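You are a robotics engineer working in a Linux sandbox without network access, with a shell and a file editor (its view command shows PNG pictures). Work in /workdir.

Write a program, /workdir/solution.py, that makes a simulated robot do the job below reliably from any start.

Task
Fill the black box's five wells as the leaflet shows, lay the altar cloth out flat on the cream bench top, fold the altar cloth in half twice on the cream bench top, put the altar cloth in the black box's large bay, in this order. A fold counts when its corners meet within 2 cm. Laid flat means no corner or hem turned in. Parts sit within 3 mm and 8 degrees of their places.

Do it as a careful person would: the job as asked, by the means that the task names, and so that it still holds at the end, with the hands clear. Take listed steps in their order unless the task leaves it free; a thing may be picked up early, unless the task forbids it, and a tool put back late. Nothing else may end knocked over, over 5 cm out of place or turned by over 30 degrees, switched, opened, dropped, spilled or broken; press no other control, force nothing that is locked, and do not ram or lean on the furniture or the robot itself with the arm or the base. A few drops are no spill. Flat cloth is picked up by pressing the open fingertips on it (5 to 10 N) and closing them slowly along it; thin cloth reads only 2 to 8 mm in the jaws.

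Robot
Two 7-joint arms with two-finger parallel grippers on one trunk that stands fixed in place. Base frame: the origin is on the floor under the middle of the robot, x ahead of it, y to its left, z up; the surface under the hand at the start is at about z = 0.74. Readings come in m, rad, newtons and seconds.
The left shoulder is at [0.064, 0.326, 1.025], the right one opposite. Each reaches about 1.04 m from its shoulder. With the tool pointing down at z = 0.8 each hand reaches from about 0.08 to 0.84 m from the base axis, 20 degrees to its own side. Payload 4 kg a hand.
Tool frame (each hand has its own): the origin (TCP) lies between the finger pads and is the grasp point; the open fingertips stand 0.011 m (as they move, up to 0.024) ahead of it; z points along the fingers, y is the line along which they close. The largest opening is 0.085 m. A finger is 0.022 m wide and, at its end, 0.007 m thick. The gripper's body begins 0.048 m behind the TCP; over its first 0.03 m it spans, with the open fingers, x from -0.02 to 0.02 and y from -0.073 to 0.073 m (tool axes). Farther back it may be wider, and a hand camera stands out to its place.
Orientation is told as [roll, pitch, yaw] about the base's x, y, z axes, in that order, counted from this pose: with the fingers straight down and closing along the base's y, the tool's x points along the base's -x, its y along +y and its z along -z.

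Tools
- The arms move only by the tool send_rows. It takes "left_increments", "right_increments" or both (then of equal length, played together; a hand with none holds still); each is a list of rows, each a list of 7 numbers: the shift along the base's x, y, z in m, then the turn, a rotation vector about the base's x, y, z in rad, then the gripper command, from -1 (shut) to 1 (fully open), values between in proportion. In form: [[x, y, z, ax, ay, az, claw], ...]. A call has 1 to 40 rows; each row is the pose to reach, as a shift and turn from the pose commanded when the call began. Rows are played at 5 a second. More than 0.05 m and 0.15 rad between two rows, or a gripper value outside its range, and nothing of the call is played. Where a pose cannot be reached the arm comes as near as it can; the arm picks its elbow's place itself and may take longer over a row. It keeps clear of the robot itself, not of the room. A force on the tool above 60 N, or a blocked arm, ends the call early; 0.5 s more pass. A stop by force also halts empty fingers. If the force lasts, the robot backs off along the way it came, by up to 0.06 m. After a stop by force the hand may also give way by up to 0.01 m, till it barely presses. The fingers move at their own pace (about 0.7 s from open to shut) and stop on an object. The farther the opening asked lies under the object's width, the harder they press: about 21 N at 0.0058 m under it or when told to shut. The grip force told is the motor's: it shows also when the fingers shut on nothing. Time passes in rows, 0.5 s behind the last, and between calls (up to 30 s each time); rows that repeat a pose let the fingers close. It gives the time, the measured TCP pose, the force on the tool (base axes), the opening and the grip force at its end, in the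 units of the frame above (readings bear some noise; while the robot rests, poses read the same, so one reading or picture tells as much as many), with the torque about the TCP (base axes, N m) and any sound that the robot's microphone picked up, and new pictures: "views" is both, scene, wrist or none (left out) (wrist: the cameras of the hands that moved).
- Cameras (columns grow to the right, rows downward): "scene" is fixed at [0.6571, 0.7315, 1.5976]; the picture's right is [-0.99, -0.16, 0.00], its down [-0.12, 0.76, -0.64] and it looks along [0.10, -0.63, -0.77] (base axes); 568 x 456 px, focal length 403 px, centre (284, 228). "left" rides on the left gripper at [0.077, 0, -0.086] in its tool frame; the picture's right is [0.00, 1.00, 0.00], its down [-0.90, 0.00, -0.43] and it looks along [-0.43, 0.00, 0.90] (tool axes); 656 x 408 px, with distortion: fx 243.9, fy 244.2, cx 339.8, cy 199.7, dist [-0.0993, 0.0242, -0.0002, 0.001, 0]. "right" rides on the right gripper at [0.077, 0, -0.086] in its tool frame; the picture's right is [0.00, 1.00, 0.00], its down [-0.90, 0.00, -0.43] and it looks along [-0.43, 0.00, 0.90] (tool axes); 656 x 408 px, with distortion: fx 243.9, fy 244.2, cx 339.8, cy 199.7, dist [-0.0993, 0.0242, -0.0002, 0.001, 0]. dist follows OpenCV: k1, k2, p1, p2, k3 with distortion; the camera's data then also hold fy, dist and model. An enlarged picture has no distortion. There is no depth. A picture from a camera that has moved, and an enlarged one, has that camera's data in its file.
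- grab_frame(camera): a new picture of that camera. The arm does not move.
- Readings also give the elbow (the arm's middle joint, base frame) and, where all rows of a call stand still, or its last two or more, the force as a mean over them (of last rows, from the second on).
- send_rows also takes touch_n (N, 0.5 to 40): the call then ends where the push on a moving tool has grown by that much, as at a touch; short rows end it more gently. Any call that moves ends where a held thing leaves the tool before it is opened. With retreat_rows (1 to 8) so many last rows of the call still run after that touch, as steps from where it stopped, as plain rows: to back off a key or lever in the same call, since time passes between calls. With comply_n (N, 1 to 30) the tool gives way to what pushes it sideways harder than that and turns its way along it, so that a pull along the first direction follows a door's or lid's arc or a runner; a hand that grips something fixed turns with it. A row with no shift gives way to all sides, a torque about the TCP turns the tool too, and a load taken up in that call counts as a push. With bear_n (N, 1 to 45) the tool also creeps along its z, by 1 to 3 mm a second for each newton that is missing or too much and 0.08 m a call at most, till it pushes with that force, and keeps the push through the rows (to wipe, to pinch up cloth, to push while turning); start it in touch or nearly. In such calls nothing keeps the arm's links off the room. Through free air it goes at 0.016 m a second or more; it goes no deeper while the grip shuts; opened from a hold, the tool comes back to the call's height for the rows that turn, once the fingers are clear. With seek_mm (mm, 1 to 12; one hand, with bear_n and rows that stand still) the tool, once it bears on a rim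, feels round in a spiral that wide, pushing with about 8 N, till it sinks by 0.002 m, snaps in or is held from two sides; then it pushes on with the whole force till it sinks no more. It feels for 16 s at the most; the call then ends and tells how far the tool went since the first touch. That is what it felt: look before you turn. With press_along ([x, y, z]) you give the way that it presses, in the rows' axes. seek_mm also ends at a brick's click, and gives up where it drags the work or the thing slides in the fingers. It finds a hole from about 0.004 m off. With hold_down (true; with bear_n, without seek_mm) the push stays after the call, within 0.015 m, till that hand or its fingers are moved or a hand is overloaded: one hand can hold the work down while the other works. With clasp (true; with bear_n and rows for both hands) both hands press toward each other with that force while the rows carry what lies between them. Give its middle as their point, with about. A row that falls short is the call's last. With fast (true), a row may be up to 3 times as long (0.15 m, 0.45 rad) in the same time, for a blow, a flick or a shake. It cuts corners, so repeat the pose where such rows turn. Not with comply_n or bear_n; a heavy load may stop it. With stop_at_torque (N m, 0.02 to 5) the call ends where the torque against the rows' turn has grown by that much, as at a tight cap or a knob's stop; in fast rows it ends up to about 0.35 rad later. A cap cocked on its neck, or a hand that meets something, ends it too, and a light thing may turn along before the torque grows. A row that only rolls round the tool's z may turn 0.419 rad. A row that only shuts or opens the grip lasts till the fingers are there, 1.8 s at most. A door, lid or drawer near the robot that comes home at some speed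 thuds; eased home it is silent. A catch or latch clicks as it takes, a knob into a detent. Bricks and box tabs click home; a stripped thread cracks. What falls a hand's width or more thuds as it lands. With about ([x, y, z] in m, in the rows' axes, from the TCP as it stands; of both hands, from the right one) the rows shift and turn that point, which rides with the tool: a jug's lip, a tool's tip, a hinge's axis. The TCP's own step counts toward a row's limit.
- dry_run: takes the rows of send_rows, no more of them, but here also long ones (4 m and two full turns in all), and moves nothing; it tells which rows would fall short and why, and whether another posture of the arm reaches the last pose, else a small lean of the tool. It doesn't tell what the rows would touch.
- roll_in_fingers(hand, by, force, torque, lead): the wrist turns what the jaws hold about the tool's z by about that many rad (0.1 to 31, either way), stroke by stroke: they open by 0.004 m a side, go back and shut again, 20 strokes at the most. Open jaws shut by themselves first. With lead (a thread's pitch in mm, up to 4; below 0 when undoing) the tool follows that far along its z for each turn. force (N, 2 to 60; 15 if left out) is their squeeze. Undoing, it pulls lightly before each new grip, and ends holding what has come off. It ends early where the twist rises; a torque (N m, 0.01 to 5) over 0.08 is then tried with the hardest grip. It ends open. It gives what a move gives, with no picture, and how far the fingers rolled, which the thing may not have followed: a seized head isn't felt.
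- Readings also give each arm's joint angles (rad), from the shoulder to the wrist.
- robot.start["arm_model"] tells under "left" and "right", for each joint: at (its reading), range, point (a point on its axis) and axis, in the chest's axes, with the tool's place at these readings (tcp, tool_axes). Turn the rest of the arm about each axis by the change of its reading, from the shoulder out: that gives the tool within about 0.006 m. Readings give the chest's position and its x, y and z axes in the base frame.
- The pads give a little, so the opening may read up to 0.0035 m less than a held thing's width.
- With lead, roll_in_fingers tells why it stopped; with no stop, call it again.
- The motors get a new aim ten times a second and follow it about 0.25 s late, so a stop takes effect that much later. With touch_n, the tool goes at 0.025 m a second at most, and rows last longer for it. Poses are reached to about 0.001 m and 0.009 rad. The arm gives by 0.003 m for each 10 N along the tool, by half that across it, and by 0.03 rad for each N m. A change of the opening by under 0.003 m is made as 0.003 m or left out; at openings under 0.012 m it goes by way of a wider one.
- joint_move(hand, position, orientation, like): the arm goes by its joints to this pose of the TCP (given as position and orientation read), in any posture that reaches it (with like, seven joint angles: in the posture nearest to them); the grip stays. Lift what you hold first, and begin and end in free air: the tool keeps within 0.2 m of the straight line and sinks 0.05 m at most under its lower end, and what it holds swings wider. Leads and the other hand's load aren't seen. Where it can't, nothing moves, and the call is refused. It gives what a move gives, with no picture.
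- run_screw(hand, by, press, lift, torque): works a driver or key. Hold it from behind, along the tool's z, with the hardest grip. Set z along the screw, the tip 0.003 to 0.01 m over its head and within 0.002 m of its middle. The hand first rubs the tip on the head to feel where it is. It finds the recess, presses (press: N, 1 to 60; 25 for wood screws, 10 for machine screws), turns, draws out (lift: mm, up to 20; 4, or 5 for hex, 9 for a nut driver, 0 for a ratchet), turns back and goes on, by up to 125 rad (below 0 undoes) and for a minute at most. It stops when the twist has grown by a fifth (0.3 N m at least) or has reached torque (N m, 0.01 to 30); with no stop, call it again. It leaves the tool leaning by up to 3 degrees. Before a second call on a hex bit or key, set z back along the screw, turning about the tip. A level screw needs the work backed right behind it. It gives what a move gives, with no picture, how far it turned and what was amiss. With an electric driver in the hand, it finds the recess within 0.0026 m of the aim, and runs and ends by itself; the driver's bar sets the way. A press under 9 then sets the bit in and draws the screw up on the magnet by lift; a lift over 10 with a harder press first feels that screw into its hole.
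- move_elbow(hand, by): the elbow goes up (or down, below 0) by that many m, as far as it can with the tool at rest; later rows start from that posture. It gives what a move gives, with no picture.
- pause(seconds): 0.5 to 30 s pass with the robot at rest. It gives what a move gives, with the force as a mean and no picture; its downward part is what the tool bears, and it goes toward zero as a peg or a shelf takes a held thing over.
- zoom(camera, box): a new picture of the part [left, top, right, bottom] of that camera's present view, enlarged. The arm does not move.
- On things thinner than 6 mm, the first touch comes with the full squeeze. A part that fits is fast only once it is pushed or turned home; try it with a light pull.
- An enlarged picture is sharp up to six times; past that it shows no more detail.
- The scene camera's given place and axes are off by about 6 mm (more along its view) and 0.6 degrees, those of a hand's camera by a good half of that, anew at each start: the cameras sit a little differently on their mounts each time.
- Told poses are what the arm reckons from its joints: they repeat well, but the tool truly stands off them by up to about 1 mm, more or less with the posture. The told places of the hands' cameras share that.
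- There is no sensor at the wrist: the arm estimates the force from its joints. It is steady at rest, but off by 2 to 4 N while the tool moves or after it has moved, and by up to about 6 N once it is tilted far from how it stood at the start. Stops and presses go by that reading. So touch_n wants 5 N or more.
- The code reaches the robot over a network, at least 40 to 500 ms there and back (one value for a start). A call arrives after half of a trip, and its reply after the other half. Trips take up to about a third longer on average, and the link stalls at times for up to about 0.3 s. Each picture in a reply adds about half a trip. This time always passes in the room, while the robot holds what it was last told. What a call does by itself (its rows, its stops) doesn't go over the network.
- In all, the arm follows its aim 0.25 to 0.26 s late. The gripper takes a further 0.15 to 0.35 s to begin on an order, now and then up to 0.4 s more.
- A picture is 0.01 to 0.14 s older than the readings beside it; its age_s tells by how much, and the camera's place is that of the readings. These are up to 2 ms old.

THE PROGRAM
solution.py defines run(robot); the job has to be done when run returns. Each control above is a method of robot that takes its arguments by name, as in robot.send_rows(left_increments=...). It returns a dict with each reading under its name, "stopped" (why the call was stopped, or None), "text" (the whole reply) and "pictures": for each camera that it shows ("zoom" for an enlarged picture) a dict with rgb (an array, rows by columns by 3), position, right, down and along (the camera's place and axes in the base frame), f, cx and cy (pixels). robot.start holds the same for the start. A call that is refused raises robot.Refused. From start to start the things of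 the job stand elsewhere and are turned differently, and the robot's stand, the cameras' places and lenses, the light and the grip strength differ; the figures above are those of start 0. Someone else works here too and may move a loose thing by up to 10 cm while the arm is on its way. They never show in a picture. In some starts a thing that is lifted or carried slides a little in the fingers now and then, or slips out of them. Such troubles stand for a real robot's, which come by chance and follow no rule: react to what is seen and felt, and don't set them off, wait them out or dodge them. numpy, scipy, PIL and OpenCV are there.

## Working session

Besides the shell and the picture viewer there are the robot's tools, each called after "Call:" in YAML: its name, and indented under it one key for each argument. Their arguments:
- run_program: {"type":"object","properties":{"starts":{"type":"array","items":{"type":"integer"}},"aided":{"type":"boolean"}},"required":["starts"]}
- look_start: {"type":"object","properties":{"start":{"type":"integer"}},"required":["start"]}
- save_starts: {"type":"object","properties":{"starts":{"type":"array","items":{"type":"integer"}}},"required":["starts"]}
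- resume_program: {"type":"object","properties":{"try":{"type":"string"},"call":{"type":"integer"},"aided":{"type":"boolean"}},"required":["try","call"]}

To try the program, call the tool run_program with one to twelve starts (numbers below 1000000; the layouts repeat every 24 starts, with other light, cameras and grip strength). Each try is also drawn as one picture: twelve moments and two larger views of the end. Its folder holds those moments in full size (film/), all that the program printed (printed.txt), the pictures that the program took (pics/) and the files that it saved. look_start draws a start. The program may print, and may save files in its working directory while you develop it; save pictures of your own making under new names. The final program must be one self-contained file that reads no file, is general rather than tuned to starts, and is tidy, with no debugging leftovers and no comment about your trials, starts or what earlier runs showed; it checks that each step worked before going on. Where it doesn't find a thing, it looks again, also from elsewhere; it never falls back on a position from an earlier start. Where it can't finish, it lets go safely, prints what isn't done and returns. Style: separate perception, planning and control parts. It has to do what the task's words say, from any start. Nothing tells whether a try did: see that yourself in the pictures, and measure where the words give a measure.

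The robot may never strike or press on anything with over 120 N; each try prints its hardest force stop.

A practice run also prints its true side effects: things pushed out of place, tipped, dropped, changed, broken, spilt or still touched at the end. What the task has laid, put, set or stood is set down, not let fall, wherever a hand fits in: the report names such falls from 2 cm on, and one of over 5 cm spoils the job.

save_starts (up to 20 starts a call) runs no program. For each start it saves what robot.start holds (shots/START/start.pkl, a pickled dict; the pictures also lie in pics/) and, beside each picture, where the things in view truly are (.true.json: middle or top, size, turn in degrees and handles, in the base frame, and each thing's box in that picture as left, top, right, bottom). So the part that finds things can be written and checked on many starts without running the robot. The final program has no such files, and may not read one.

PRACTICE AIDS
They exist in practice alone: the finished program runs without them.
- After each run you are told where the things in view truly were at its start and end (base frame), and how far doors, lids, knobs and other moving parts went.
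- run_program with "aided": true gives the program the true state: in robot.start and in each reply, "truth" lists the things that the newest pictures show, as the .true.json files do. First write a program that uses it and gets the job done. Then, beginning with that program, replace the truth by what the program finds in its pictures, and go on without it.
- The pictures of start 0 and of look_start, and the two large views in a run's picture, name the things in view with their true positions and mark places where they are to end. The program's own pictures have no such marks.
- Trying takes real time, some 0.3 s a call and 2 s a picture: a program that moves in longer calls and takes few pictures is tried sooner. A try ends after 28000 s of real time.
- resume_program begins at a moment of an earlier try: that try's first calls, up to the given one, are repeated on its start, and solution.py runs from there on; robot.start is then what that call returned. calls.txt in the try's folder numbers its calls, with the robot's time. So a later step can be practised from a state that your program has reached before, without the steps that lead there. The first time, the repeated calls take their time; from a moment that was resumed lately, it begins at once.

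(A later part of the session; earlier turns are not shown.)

```bash
cd /workdir && cat dev/e60.py && cat src/i_cloth.py && cat src/j_run.py
```

```text
DEBUG=False; STOP=9
def run(robot):
    A,E,W,C=boot3(robot); CAP[0]=A.reading['time_s']+70
    b=C.bench; quad=np.array([b.point(a,l,HALF_Z) for a,l in [[-0.0263, -0.0765], [0.2877, -0.076], [0.2883, 0.0814], [-0.0265, 0.0793]]])-0.001*heading(0)
    carry=C.plan(Layout.second_fold,quad,TIGHT); hand=carry.hand
    pose=viewpoint('right',np.array([0.72,0.0,0.76]),0.36,(PI/2,1.3),(1.5,1.4,1.3,1.2,1.05)); log(pose)
    C.take_flap(carry)
    A.travel('right',*pose,0.9)
    def snap(tag):
        E.close_up('right',np.array([[0.62,-0.08,0.74],[0.82,0.08,0.79]]),0.01); log(tag,A.place(hand),A.opening(hand)); show(A)
    C.follow([{hand:p} for p in carry.lift],0.028); snap('lift')
    C.follow([{hand:p} for p in carry.lay[:1]],0.02); snap('lay1')
    C.follow([{hand:p} for p in carry.lay[1:]],0.02); snap('lay2')
    A.go(hand,Step(opening=0.014,rows=2)); snap('open')
    A.go(hand,Step(*carry.leave[0],carry.opening,rows=4),Step()); snap('leave0')
    A.go(hand,Step(*carry.leave[1],rows=3),Step(at_height(carry.leave[1][0],OVER_PARTS))); snap('left')


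# ======================================================================================
# Control: the cloth
# ======================================================================================

PINCH_OPEN, WIPE_OPEN, HELD_OPENING = 0.042, 0.013, 0.0008
DOWNWARD = [0, 0, -1]
CLOTH_STEPS = ("lay the cloth flat", "fold it once", "fold it again", "put it in the bay")


class Cloth:
    """Lays the cloth flat, folds it twice and puts it in the bay."""

    def __init__(self, arms, eyes, wells):
        self.arms, self.eyes, self.wells = arms, eyes, wells
        self.bench, self.place, self.outline = wells.bench, None, None
        self.berth, self.lifted, self.done = ARMS_BERTH, False, 0

    def plan(self, step, *args):
        """What a planning step of Layout gives with the usual leans, or else with any."""
        plans = (step(Layout(self.bench, self.wells.box, self.wells.hand, usual, self.berth), *args) for usual in (True, False))
        return next(filter(None, plans), None)

    # ---- looking

    def bring(self, poses, height, opening=FULL_OPEN, then=None):
        """Bring these open hands to their poses by way of this height, and any other hand out of their way,
        in postures from which the paths `then` can follow. If two hands do not get there, later plans give them more room."""
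        arms = self.arms

        def paths(goals):
            return {hand: [Step(at_height(arms.place(hand), max(arms.place(hand)[2], height))),
                           Step(*goals.get(hand, rest_pose(hand)), opening)] for hand in HANDS}

        def arrive():
            return arms.move(paths(poses)) and (not then or arms.could(then))

        rows = arms.poses(paths(poses))
        direct = all(hands_apart({"left": left[:2], "right": right[:2]}) for left, right in zip(*rows.values()))
        if direct and arrive():
            return True
        log("by way of rest", direct)  # DEV
        if not arms.move(paths({})) or direct or then:
            for hand in HANDS:
                arms.reset_posture(hand, *rest_pose(hand))
        if arrive():
            return True
        self.berth += 0.015 * (len(poses) > 1)
        log("BERTH", self.berth)  # DEV
        return False

    def look_down(self, target, distance, z):
        """The outline as a hand sees it from above, if possible the hand whose camera is calibrated."""
        hands = sorted(HANDS, key=lambda hand: hand != self.wells.hand)
        for leans, hand in itertools.product(((PLUMB_LEAN, 0.6), (0.75, 0.9, 1.05)), hands):
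            pose = viewpoint(hand, target, distance, (self.bench.yaw, bearing(target - SHOULDER[hand])), leans, 0.25)
            if pose:
                self.bring({hand: pose}, OVER_PARTS)
                outline = find_cloth(self.eyes.look(hand, rebalance=True), z)
                if outline and self.bench.local(outline.middle)[0] < 0.38:
                    return find_cloth(self.eyes.close_up(hand, outline.points, 0.025), z)
                break
        return None

    def survey(self, distance=0.48, z=BENCH_Z + 0.002):
        """The cloth's outline, seen whole from above."""
        others = [self.bench.point(0.18, left, BENCH_Z) for left in (0.32, 0.0, 0.55, -0.3)]
        for target in others if self.place is None else [self.place, *others]:
            for _ in range(3):
                outline = self.look_down(at_height(target, BENCH_Z), distance, z)
                if not outline:
                    break
                self.outline, self.place = outline, outline.middle
                show(self.arms, "survey")  # DEV
                if span(target, self.place) < (0.1 if outline.sure.mean() > 0.93 else 0.03):
                    return outline
                target = self.place
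        raise Failed("the cloth was not found")

    def measure(self, model, open_corners=()):
        """The corners of the cloth if it lies neatly on a patch like the model, or None."""
        return neat_quad(self.survey(0.14 + sides_of(model).mean(), model[0, 2]), model, open_corners)

    def lies_on(self, quad):
        """Whether the calibrated camera sees edges of the cloth just now on this patch's sides, lengthwise and across."""
        outline = find_cloth(self.eyes.look(self.wells.hand), quad[0, 2])
        on_side = np.abs(beyond_sides(quad, outline.points[outline.sure] if outline else quad)) < 0.008
        log("lies on", on_side.sum(0))  # DEV
        return min(on_side[:, ::2].sum(), on_side[:, 1::2].sum()) * OUTLINE_STEP > 0.07

    # ---- handling

    def hover(self, pinches):
        return self.bring({hand: pinch.pose(OVER_CLOTH) for hand, pinch in pinches.items()}, OVER_CLOTH)

    def holds(self, hands):
        return all(self.arms.asked[hand] < 0.01 and HELD_OPENING < self.arms.opening(hand) < 0.02 for hand in hands)

    def press(self, poses, opening):
        """Set the open fingertips on the cloth."""
        arms = self.arms
        if not arms.move({hand: [Step(at_height(at, 0.812), axes, opening), Step(at_height(at, 0.776))]
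                          for hand, (at, axes) in poses.items()}):
            return False
        arms.move({hand: [Step(at_height(at, 0.755 - 1.6 * opening ** 2))] for hand, (at, _) in poses.items()}, touch_n=6)
        return True

    def ease(self, hands, rise):
        self.arms.move({hand: [Step(self.arms.place(hand) + rise * UP, rows=2), Step()] for hand in hands})
        log("eased", [self.arms.opening(h) for h in hands])  # DEV
        return self.holds(hands)

    def pinch(self, pinches, force=9, rise=0.01):
        """Gather a ridge of cloth in each of these hands. True if all of them hold one."""
        if not self.press({hand: pinch.pose() for hand, pinch in pinches.items()}, PINCH_OPEN):
            return False
        self.arms.move({hand: [Step(rows=4), Step(opening=0.0, rows=4), Step()] for hand in pinches},
                       bear_n=force, press_along=DOWNWARD)
        return self.ease(pinches, rise)

    def follow(self, route, speed=0.03):
        """Play a route of poses. True if the cloth is still held at its end."""
        paths = {hand: [Step(*poses[hand]) for poses in route] for hand in route[0]}
        return self.arms.move(paths, speed=speed) and self.holds(paths)

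    def release(self, hands, opening=0.032):
        arms = self.arms
        arms.move({hand: [Step(opening=opening), Step(rows=2), Step(arms.place(hand) - 0.07 * arms.axes(hand)[:, 2])]
                   for hand in hands})
        show(arms, "released")  # DEV

    def lay(self, hold, goal, route, sweep):
        """Lift the held cloth, lay it down along the route and let go. True if it was held to the end."""
        count, self.lifted = len(sweep.waypoints) - 1, True
        if not self.follow(route[:-count], 0.04):
            return False
        show(self.arms, "hang"); DEBUG and [self.eyes.look(h) for h in route[0]]  # DEV
        if not self.follow(route[-count:]):
            return False
        show(self.arms, "laid"); DEBUG and [self.eyes.look(h) for h in route[0]]  # DEV
        self.place = footprint(goal, sweep).mean(0)
        self.release(hold.pinches)
        return True

    def set_down(self):
        """Bring whatever the hands still hold down to the bench, and open them."""
        arms = self.arms
        holding = [hand for hand in HANDS if self.holds([hand])]
        empty = [hand for hand in HANDS if arms.asked[hand] < 0.06 and hand not in holding and arms.place(hand)[2] < 0.83]
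        if empty:
            self.release(empty, PINCH_OPEN)
        if holding and min(arms.place(hand)[2] for hand in holding) > 0.8:
            for hand in set(HANDS) - set(holding):
                arms.go(hand, Step(*rest_pose(hand), FULL_OPEN))
            middle = np.mean([arms.place(hand) for hand in holding], 0)
            self.place = self.plan(Layout.landing, middle)[0]
            for z, options in ((middle[2] - 0.3 * (middle[2] - 0.8), {}), (0.8, {}), (0.775, {"touch_n": 8})):
                shift = at_height(self.place, z) - np.mean([arms.place(hand) for hand in holding], 0)
                arms.move({hand: [Step(arms.place(hand) + shift)] for hand in holding}, speed=0.03, **options)
        if holding:
            self.release(holding, PINCH_OPEN)

    # ---- laying flat

    def spread(self, stretch, corners, pinches):
        """Take two corners, draw the cloth taut between them, let it hang and lay it out."""
        arms = self.arms
        log("spread", stretch.span, {h: (p.point[:2].round(3).tolist(), round(p.facing, 2), round(p.lean, 2)) for h, p in pinches.items()})  # DEV
        if not (self.hover(pinches) and self.pinch(pinches)):
            return
        widths = min(span(*(pinch.point for pinch in pinches.values())), stretch.span - 0.045), stretch.span
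        holds = (stretch.hold(pinches, corners, width) for width in widths)
        slack, taut = (hold.poses(hold.line, 0.86, 0.0, 0.6, 0) for hold in holds)
        if not (slack and taut and self.follow([slack])):
            return
        arms.move({hand: [Step(*pose)] for hand, pose in taut.items()}, touch_n=7)
        width = stretch.span - sum(span(arms.place(hand), pose[0]) for hand, pose in taut.items())
        log("stretched", width, [arms.force(h) for h in HANDS], [arms.opening(h) for h in HANDS]); show(arms)  # DEV
        hold = stretch.hold(pinches, corners, width)
        plan = self.holds(HANDS) and self.plan(Layout.lay, hold, stretch.sweep, TIGHT)
        if plan:
            self.lay(hold, *plan, stretch.sweep)

    def hang_out(self, outline, attempt):
        """Let the cloth hang so that its folds fall out. From one hand it comes to lie long, from its two ends
        as a triangle, and from two neighbouring corners open."""
        pair = self.plan(Layout.by_edge, outline, attempt) or self.plan(Layout.by_diagonal, outline)
        single = not pair and self.plan(Layout.choose_one, outline, attempt)
        if pair:
            self.spread(*pair)
        elif not single:
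            raise Failed("the cloth lies out of reach")
        elif self.hover(single[0].pinches) and self.pinch(single[0].pinches):
            self.lay(*single, HANG)
        self.set_down()

    def wipe(self, wipes):
        """Slide corners over the bench under the fingertips."""
        arms, starts = self.arms, {hand: poses[0] for hand, poses in wipes.items()}
        log("wipe", {h: (p[0][0][:2].round(3).tolist(), p[-1][0][:2].round(3).tolist()) for h, p in wipes.items()})  # DEV
        above = {hand: (at_height(at, OVER_CLOTH), axes) for hand, (at, axes) in starts.items()}
        strokes = {hand: [Step(*pose) for pose in poses] + [Step(at_height(poses[-1][0], OVER_CLOTH))] for hand, poses in wipes.items()}
        if self.bring(above, OVER_CLOTH, WIPE_OPEN, strokes) and self.press(starts, WIPE_OPEN):
            arms.move({hand: [Step(rows=3)] + [Step(at_height(at, arms.place(hand)[2]), axes) for at, axes in poses[1:]]
                       for hand, poses in wipes.items()}, speed=0.02, bear_n=7, press_along=DOWNWARD)
            show(arms, "wiped")  # DEV
            self.place = self.place + np.mean([poses[-1][0] - poses[0][0] for poses in wipes.values()], 0) / 2

    def lay_flat(self):
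        """Returns the cloth's corners once it lies flat where it can be folded."""
        widest, stalls = 0.0, 0
        for attempt in range(24):
            outline = self.survey()
            log("flat?", lies_flat(outline), "%.2f" % (outline.area / CLOTH_SIDE ** 2), "dep %.3f" % outline.departures(outline.quad()).max(), " ".join("(%.0f %.0f m%.1f)" % (*1000 * c.point[:2], c.merit) for c in outline.corners()))  # DEV
            if lies_flat(outline) and self.plan(Layout.first_fold, outline.quad(), TIGHT):
                return outline.quad()
            share = outline.share
            widest, stalls = max(widest, share), 0 if share > widest + 0.02 else stalls + 1
            wipes = (stalls < (3 if share > 0.75 else 2) and (share > MOSTLY_OPEN or not self.lifted)
                     and self.plan(Layout.square_up if share > 0.52 else Layout.draw_out, outline))
            if wipes:
                self.wipe(wipes)
            else:
                self.hang_out(outline, attempt)
                widest = 0.0
        raise Failed("the cloth would not lie flat")

    # ---- folding and stowing

    def first_fold(self, quad):
        """Lift the flat cloth by its middle line and lay it down doubled. Returns its corners if it lies neatly, or None."""
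        for attempt in range(3):
            plan = quad is not None and self.plan(Layout.first_fold, quad, TIGHT)
            if not plan:
                return None
            hold, goal, route = plan
            log("fold 1", {h: (p.point[:2].round(4).tolist(), round(p.facing, 2), round(p.lean, 2)) for h, p in hold.pinches.items()}, goal)  # DEV
            if self.hover(hold.pinches) and (attempt or self.lies_on(quad)) and self.pinch(hold.pinches):
                laid = self.lay(hold, goal, route, FIRST_FOLD)
                self.set_down()
                return self.measure(footprint(goal, FIRST_FOLD) + (HALF_Z - BENCH_Z) * UP, (2, 3)) if laid else None
            self.set_down()
            quad = self.measure(quad)
        return None

    def slide(self, hand, poses):
        """Slide the stack over the bench under the open fingertips."""
        arms, (at, axes) = self.arms, poses[0]
        if self.bring({hand: (at_height(at, OVER_CLOTH), axes)}, OVER_CLOTH, EDGE_OPEN) and self.press({hand: poses[0]}, EDGE_OPEN):
            steps = [Step(at_height(at, arms.place(hand)[2]), axes) for at, axes in poses[1:]]
            arms.go(hand, Step(rows=2), *steps, Step(), speed=0.02, spin=0.12, bear_n=6, press_along=DOWNWARD)
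            log("slid", hand, arms.place(hand) - poses[-1][0], arms.force(hand))  # DEV
            arms.go(hand, Step(arms.place(hand) + 0.05 * UP, rows=2))
            show(arms, "slid")  # DEV

    def take_flap(self, carry):
        """Shut the jaws on the faces of the overhanging flap. True if they hold it."""
        arms, hand = self.arms, carry.hand
        before, low, under, raised, shut = carry.grip
        if (self.bring({hand: (at_height(before[0], OVER_CLOTH), before[1])}, OVER_CLOTH, EDGE_OPEN)
                and arms.go(hand, Step(*before), Step(*low), Step(*under, rows=2), Step(*raised, rows=3), Step())):
            DEBUG and self.eyes.look(hand)  # DEV
            arms.go(hand, Step(*shut, 0.0, rows=6), Step(rows=2))
        log("flap", hand, arms.opening(hand), arms.force(hand), arms.reading[hand + "_joint angles"]); show(arms)  # DEV
        if self.holds([hand]):
            return True
        arms.go(hand, Step(opening=EDGE_OPEN, rows=3), Step(*before), Step(at_height(before[0], OVER_CLOTH)))
        return False

    def carry_flap(self, quad, slide_step, carry_step):
        """Slide the stack until a flap overhangs, and carry it by that as the planning step says.
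        Returns the patch where it should then lie, or None."""
        for _ in range(6):
            carry = self.plan(carry_step, quad, TIGHT)
            log("carry", carry_step.__name__, carry and carry.hand, self.bench.local(quad))  # DEV
            if carry and self.take_flap(carry):
                return self.finish(carry, quad, carry_step)
            if not carry:
                slide = self.plan(slide_step, quad, TIGHT)
                if not slide:
                    return None
                hand, poses, quad = slide
                self.slide(hand, poses)
            self.place = quad.mean(0)
            quad = fit_patch(self.survey(0.3, quad[0, 2]), quad, self.bench)
            if quad is None:
                return None
        return None

    def finish(self, carry, quad, carry_step):
        """Lift the held flap, lay it down and let go. Returns the patch where the cloth should then lie, or None."""
        arms, hand = self.arms, carry.hand
        held = self.follow([{hand: pose} for pose in carry.lift], 0.028)
        log("lifted", held, arms.opening(hand), arms.reading[hand + "_joint angles"]); show(arms); DEBUG and self.eyes.look(hand)  # DEV
        if held and carry_step is Layout.stow and self.wells.note_box(self.eyes.look(hand)):
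            log("box seen", self.wells.box)  # DEV
            carry = self.plan(carry_step, quad, 0.0) or carry
            carry.lay.insert(0, carry.lift[-1])
        held = held and self.follow([{hand: pose} for pose in carry.lay], 0.02)
        log("laid", held, arms.opening(hand), arms.force(hand), arms.reading[hand + "_joint angles"]); show(arms); DEBUG and self.eyes.look(hand)  # DEV
        if held:
            self.place = carry.patch.mean(0)
            arms.go(hand, Step(*carry.leave[0], carry.opening, rows=4), Step(), Step(*carry.leave[1], rows=3),
                    Step(at_height(carry.leave[1][0], OVER_PARTS)))
        self.set_down()
        arms.reset_posture(hand, *rest_pose(hand))
        show(arms, "left")  # DEV
        return carry.patch if held else None

    def find_edge_again(self):
        """Measure the bench's edge with the calibrated camera."""
        hand = self.wells.hand
        for left in (0.0, -0.15, -0.3):
            pose = viewpoint(hand, self.bench.point(0.05, left, BENCH_Z), 0.3, (self.bench.yaw,))
            if pose and self.bring({hand: pose}, OVER_PARTS):
                bench = find_bench([self.eyes.look(hand)])
                log("edge", self.bench, bench)  # DEV
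                if bench and span(bench.origin, self.bench.origin) < 0.03:
                    self.bench = bench
                    return

    def second_fold(self, half):
        """Returns the quarter's corners if it lies neatly, or None. The lower layer takes the longer way round
        the new crease, so the end is taken at which it stands out."""
        best = np.argmax([self.outline.ledge(*half[near], 0.14)[1] for near, _ in SHORT_END.ends])
        log("ledges", np.array([self.outline.ledge(*half[near], 0.14) for near, _ in SHORT_END.ends]))  # DEV
        patch = self.carry_flap(half, functools.partial(Layout.slide_half, best=best), Layout.second_fold)
        return None if patch is None else self.measure(patch, [0])

    def stow(self, quarter):
        """Returns the quarter's corners if it lies neatly in the bay, or None."""
        self.wells.find_box_again()
        patch = self.carry_flap(quarter, Layout.slide_quarter, Layout.stow)
        quad = None if patch is None else self.measure(patch, [0])
        return quad if quad is not None and np.abs(self.wells.box.local(quad)).max() < BAY_HALF + 0.003 else None

    def fold_and_stow(self):
        """Go through the steps, and begin anew whenever one has not come out well."""
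        self.arms.reset_posture(self.wells.hand, *rest_pose(self.wells.hand))
        self.find_edge_again()
        for _ in range(4):
            self.done = 0
            quad = self.lay_flat()
            for step in (self.first_fold, self.second_fold, self.stow):
                self.done += 1
                DEBUG and STOP == self.done - 1 and 1 / 0  # DEV
                quad = step(quad)
                if quad is None:
                    break
            else:
                self.done += 1
                return self.wells.check(self.eyes.look(self.wells.hand))
            log("AGAIN after", self.done)  # DEV
        raise Failed("the cloth would not stay neatly folded")


# ======================================================================================
# The job
# ======================================================================================

def look_for_bench(arms, eyes):
    """The bench's frame, from the first pictures or else from looks ahead."""
    bench = find_bench([eyes.view(hand, eyes.lens[hand]) for hand in HANDS])
    for hand in HANDS:
        arms.reset_posture(hand, *rest_pose(hand))
    for lean, facing in ((PLUMB_LEAN, 0.0), (0.8, 0.5), (0.8, -0.5)):
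        if not bench:
            arms.move({hand: [Step(rest_pose(hand)[0], tool(facing, lean))] for hand in HANDS})
            bench = find_bench([eyes.look(hand, rebalance=True) for hand in HANDS])
    if not bench:
        raise Failed("the bench was not found")
    return bench


def withdraw(arms):
    """Set down what the hands still hold, open them and bring them clear."""
    for hand in HANDS:
        if arms.asked[hand] < 0.01 and arms.opening(hand) > HELD_OPENING:
            arms.go(hand, Step(at_height(arms.place(hand), TOUCH_Z)), touch_n=7)
            arms.go(hand, Step(opening=min(FULL_OPEN, arms.opening(hand) + 0.02), rows=3))
        arms.travel(hand, *rest_pose(hand), OVER_PARTS, FULL_OPEN)


def run(robot):
    arms = Arms(robot)
    _ARMS[0] = arms  # DEV
    eyes, wells, cloth = Eyes(robot, arms), None, None
    try:
        wells = Wells(arms, eyes, look_for_bench(arms, eyes))
        wells.fill()
        cloth = Cloth(arms, eyes, wells)
        cloth.fold_and_stow()
    except (Failed, robot.Refused) as trouble:
        print("Stopped:", trouble)
    if cloth:
        cloth.set_down()
    withdraw(arms)
    undone = [f"seat the {part.name}" for part in PARTS if not wells or part not in wells.seated]
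    undone += CLOTH_STEPS[cloth.done if cloth else 0:]
    print("Not done: " + "; ".join(undone) if undone else "The job is done.")
    show(arms, "end"); log("cpu", _time.process_time(), "real", _time.time() - _T0)  # DEV
```

Call:
resume_program:
  try: "086_start19"
  call: 137
  aided: true

```text
start 19: the program ran to its end; ended at 274 s after 19 calls; force stops 0; side effects: none; picture: runs/087_start19/film.png
truly, at the start (base frame, m): altar kit box middle [0.701, -0.386, 0.757], turned -84.0 degrees; votive candle middle [0.54, -0.383, 0.769], turned -107.0 degrees; moon oil bottle middle [0.603, -0.153, 0.779], turned -57.0 degrees; rose salt jar middle [0.532, -0.523, 0.771], turned -93.0 degrees; jade point middle [0.549, -0.309, 0.776], turned -73.0 degrees; incense tube middle [0.522, -0.435, 0.772], turned -96.0 degrees; altar cloth middle [0.677, 0.299, 0.761], its own corners [[0.578, 0.373, 0.742], [0.596, 0.226, 0.741], [0.648, 0.178, 0.741], [0.799, 0.33, 0.741]], 33% lying open; cream bench top top [0.85, 0.0, 0.74], turned -180.0 degrees; black box's large bay top [0.698, -0.36, 0.744], turned -174.0 degrees
truly, at the end (base frame, m): altar kit box middle [0.701, -0.386, 0.757], turned -84.0 degrees; jade point middle [0.669, -0.494, 0.788], turned -114.0 degrees; incense tube middle [0.63, -0.499, 0.784], turned -96.0 degrees; altar cloth middle [0.712, 0.008, 0.745], its own corners [[0.786, 0.084, 0.744], [0.779, 0.08, 0.741], [0.777, 0.081, 0.742], [0.792, 0.083, 0.742]], 27% lying open; cream bench top top [0.85, 0.0, 0.74], turned -180.0 degrees; black box's large bay top [0.698, -0.36, 0.744], turned -174.0 degrees; leaflet middle [0.988, -0.106, 0.873], turned -104.0 degrees
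[245.0] (array([ 0.72      , -0.23282628,  0.85467147]), array([[ 1.26796084e-16,  1.00000000e+00,  6.10789521e-17],
       [ 7.07372017e-02, -6.98951487e-17,  9.97494987e-01],
       [ 9.97494987e-01, -1.22157904e-16, -7.07372017e-02]]))
[255.7] flap left 0.0024 [0.2, -0.8, -1.2] [1.031, 1.049, -0.173, 2.11, 1.99, 1.136, -1.517]
[255.7]  open 0.51 top 0.759 (462 78 2) (777 79 7) (776 81 9) (463 80 4) 315 314 3 3 314 313
[264.3] lift [0.6104, 0.0018, 0.9065] 0.0024
[264.3]  open 0.31 top 0.904 (560 38 140) (777 79 7) (776 81 9) (563 44 139) 258 256 7 3 254 252
[266.2] lay1 [0.6967, 0.0028, 0.8545] 0.0024
[266.2]  open 0.27 top 0.851 (685 79 105) (777 79 7) (776 81 9) (691 83 105) 134 132 7 3 130 128
[268.1] lay2 [0.7448, 0.0022, 0.7843] 0.0029
[268.1]  open 0.25 top 0.787 (742 76 47) (778 79 6) (777 81 8) (769 78 42) 55 53 28 3 37 35
[270.2] open [0.7452, 0.0029, 0.7837] 0.0144
[270.2]  open 0.25 top 0.783 (770 79 40) (778 79 6) (777 81 8) (774 79 39) 35 33 4 3 33 31
[271.9] leave0 [0.7649, 0.0022, 0.7905] 0.0396
[271.9]  open 0.27 top 0.764 (786 84 4) (779 80 1) (777 81 2) (792 83 2) 9 10 6 2 13 15
[273.5] left [0.7748, 0.0032, 0.8736] 0.0396
[273.5]  open 0.27 top 0.764 (786 84 4) (779 80 1) (777 81 2) (792 83 2) 9 10 6 2 13 15
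```

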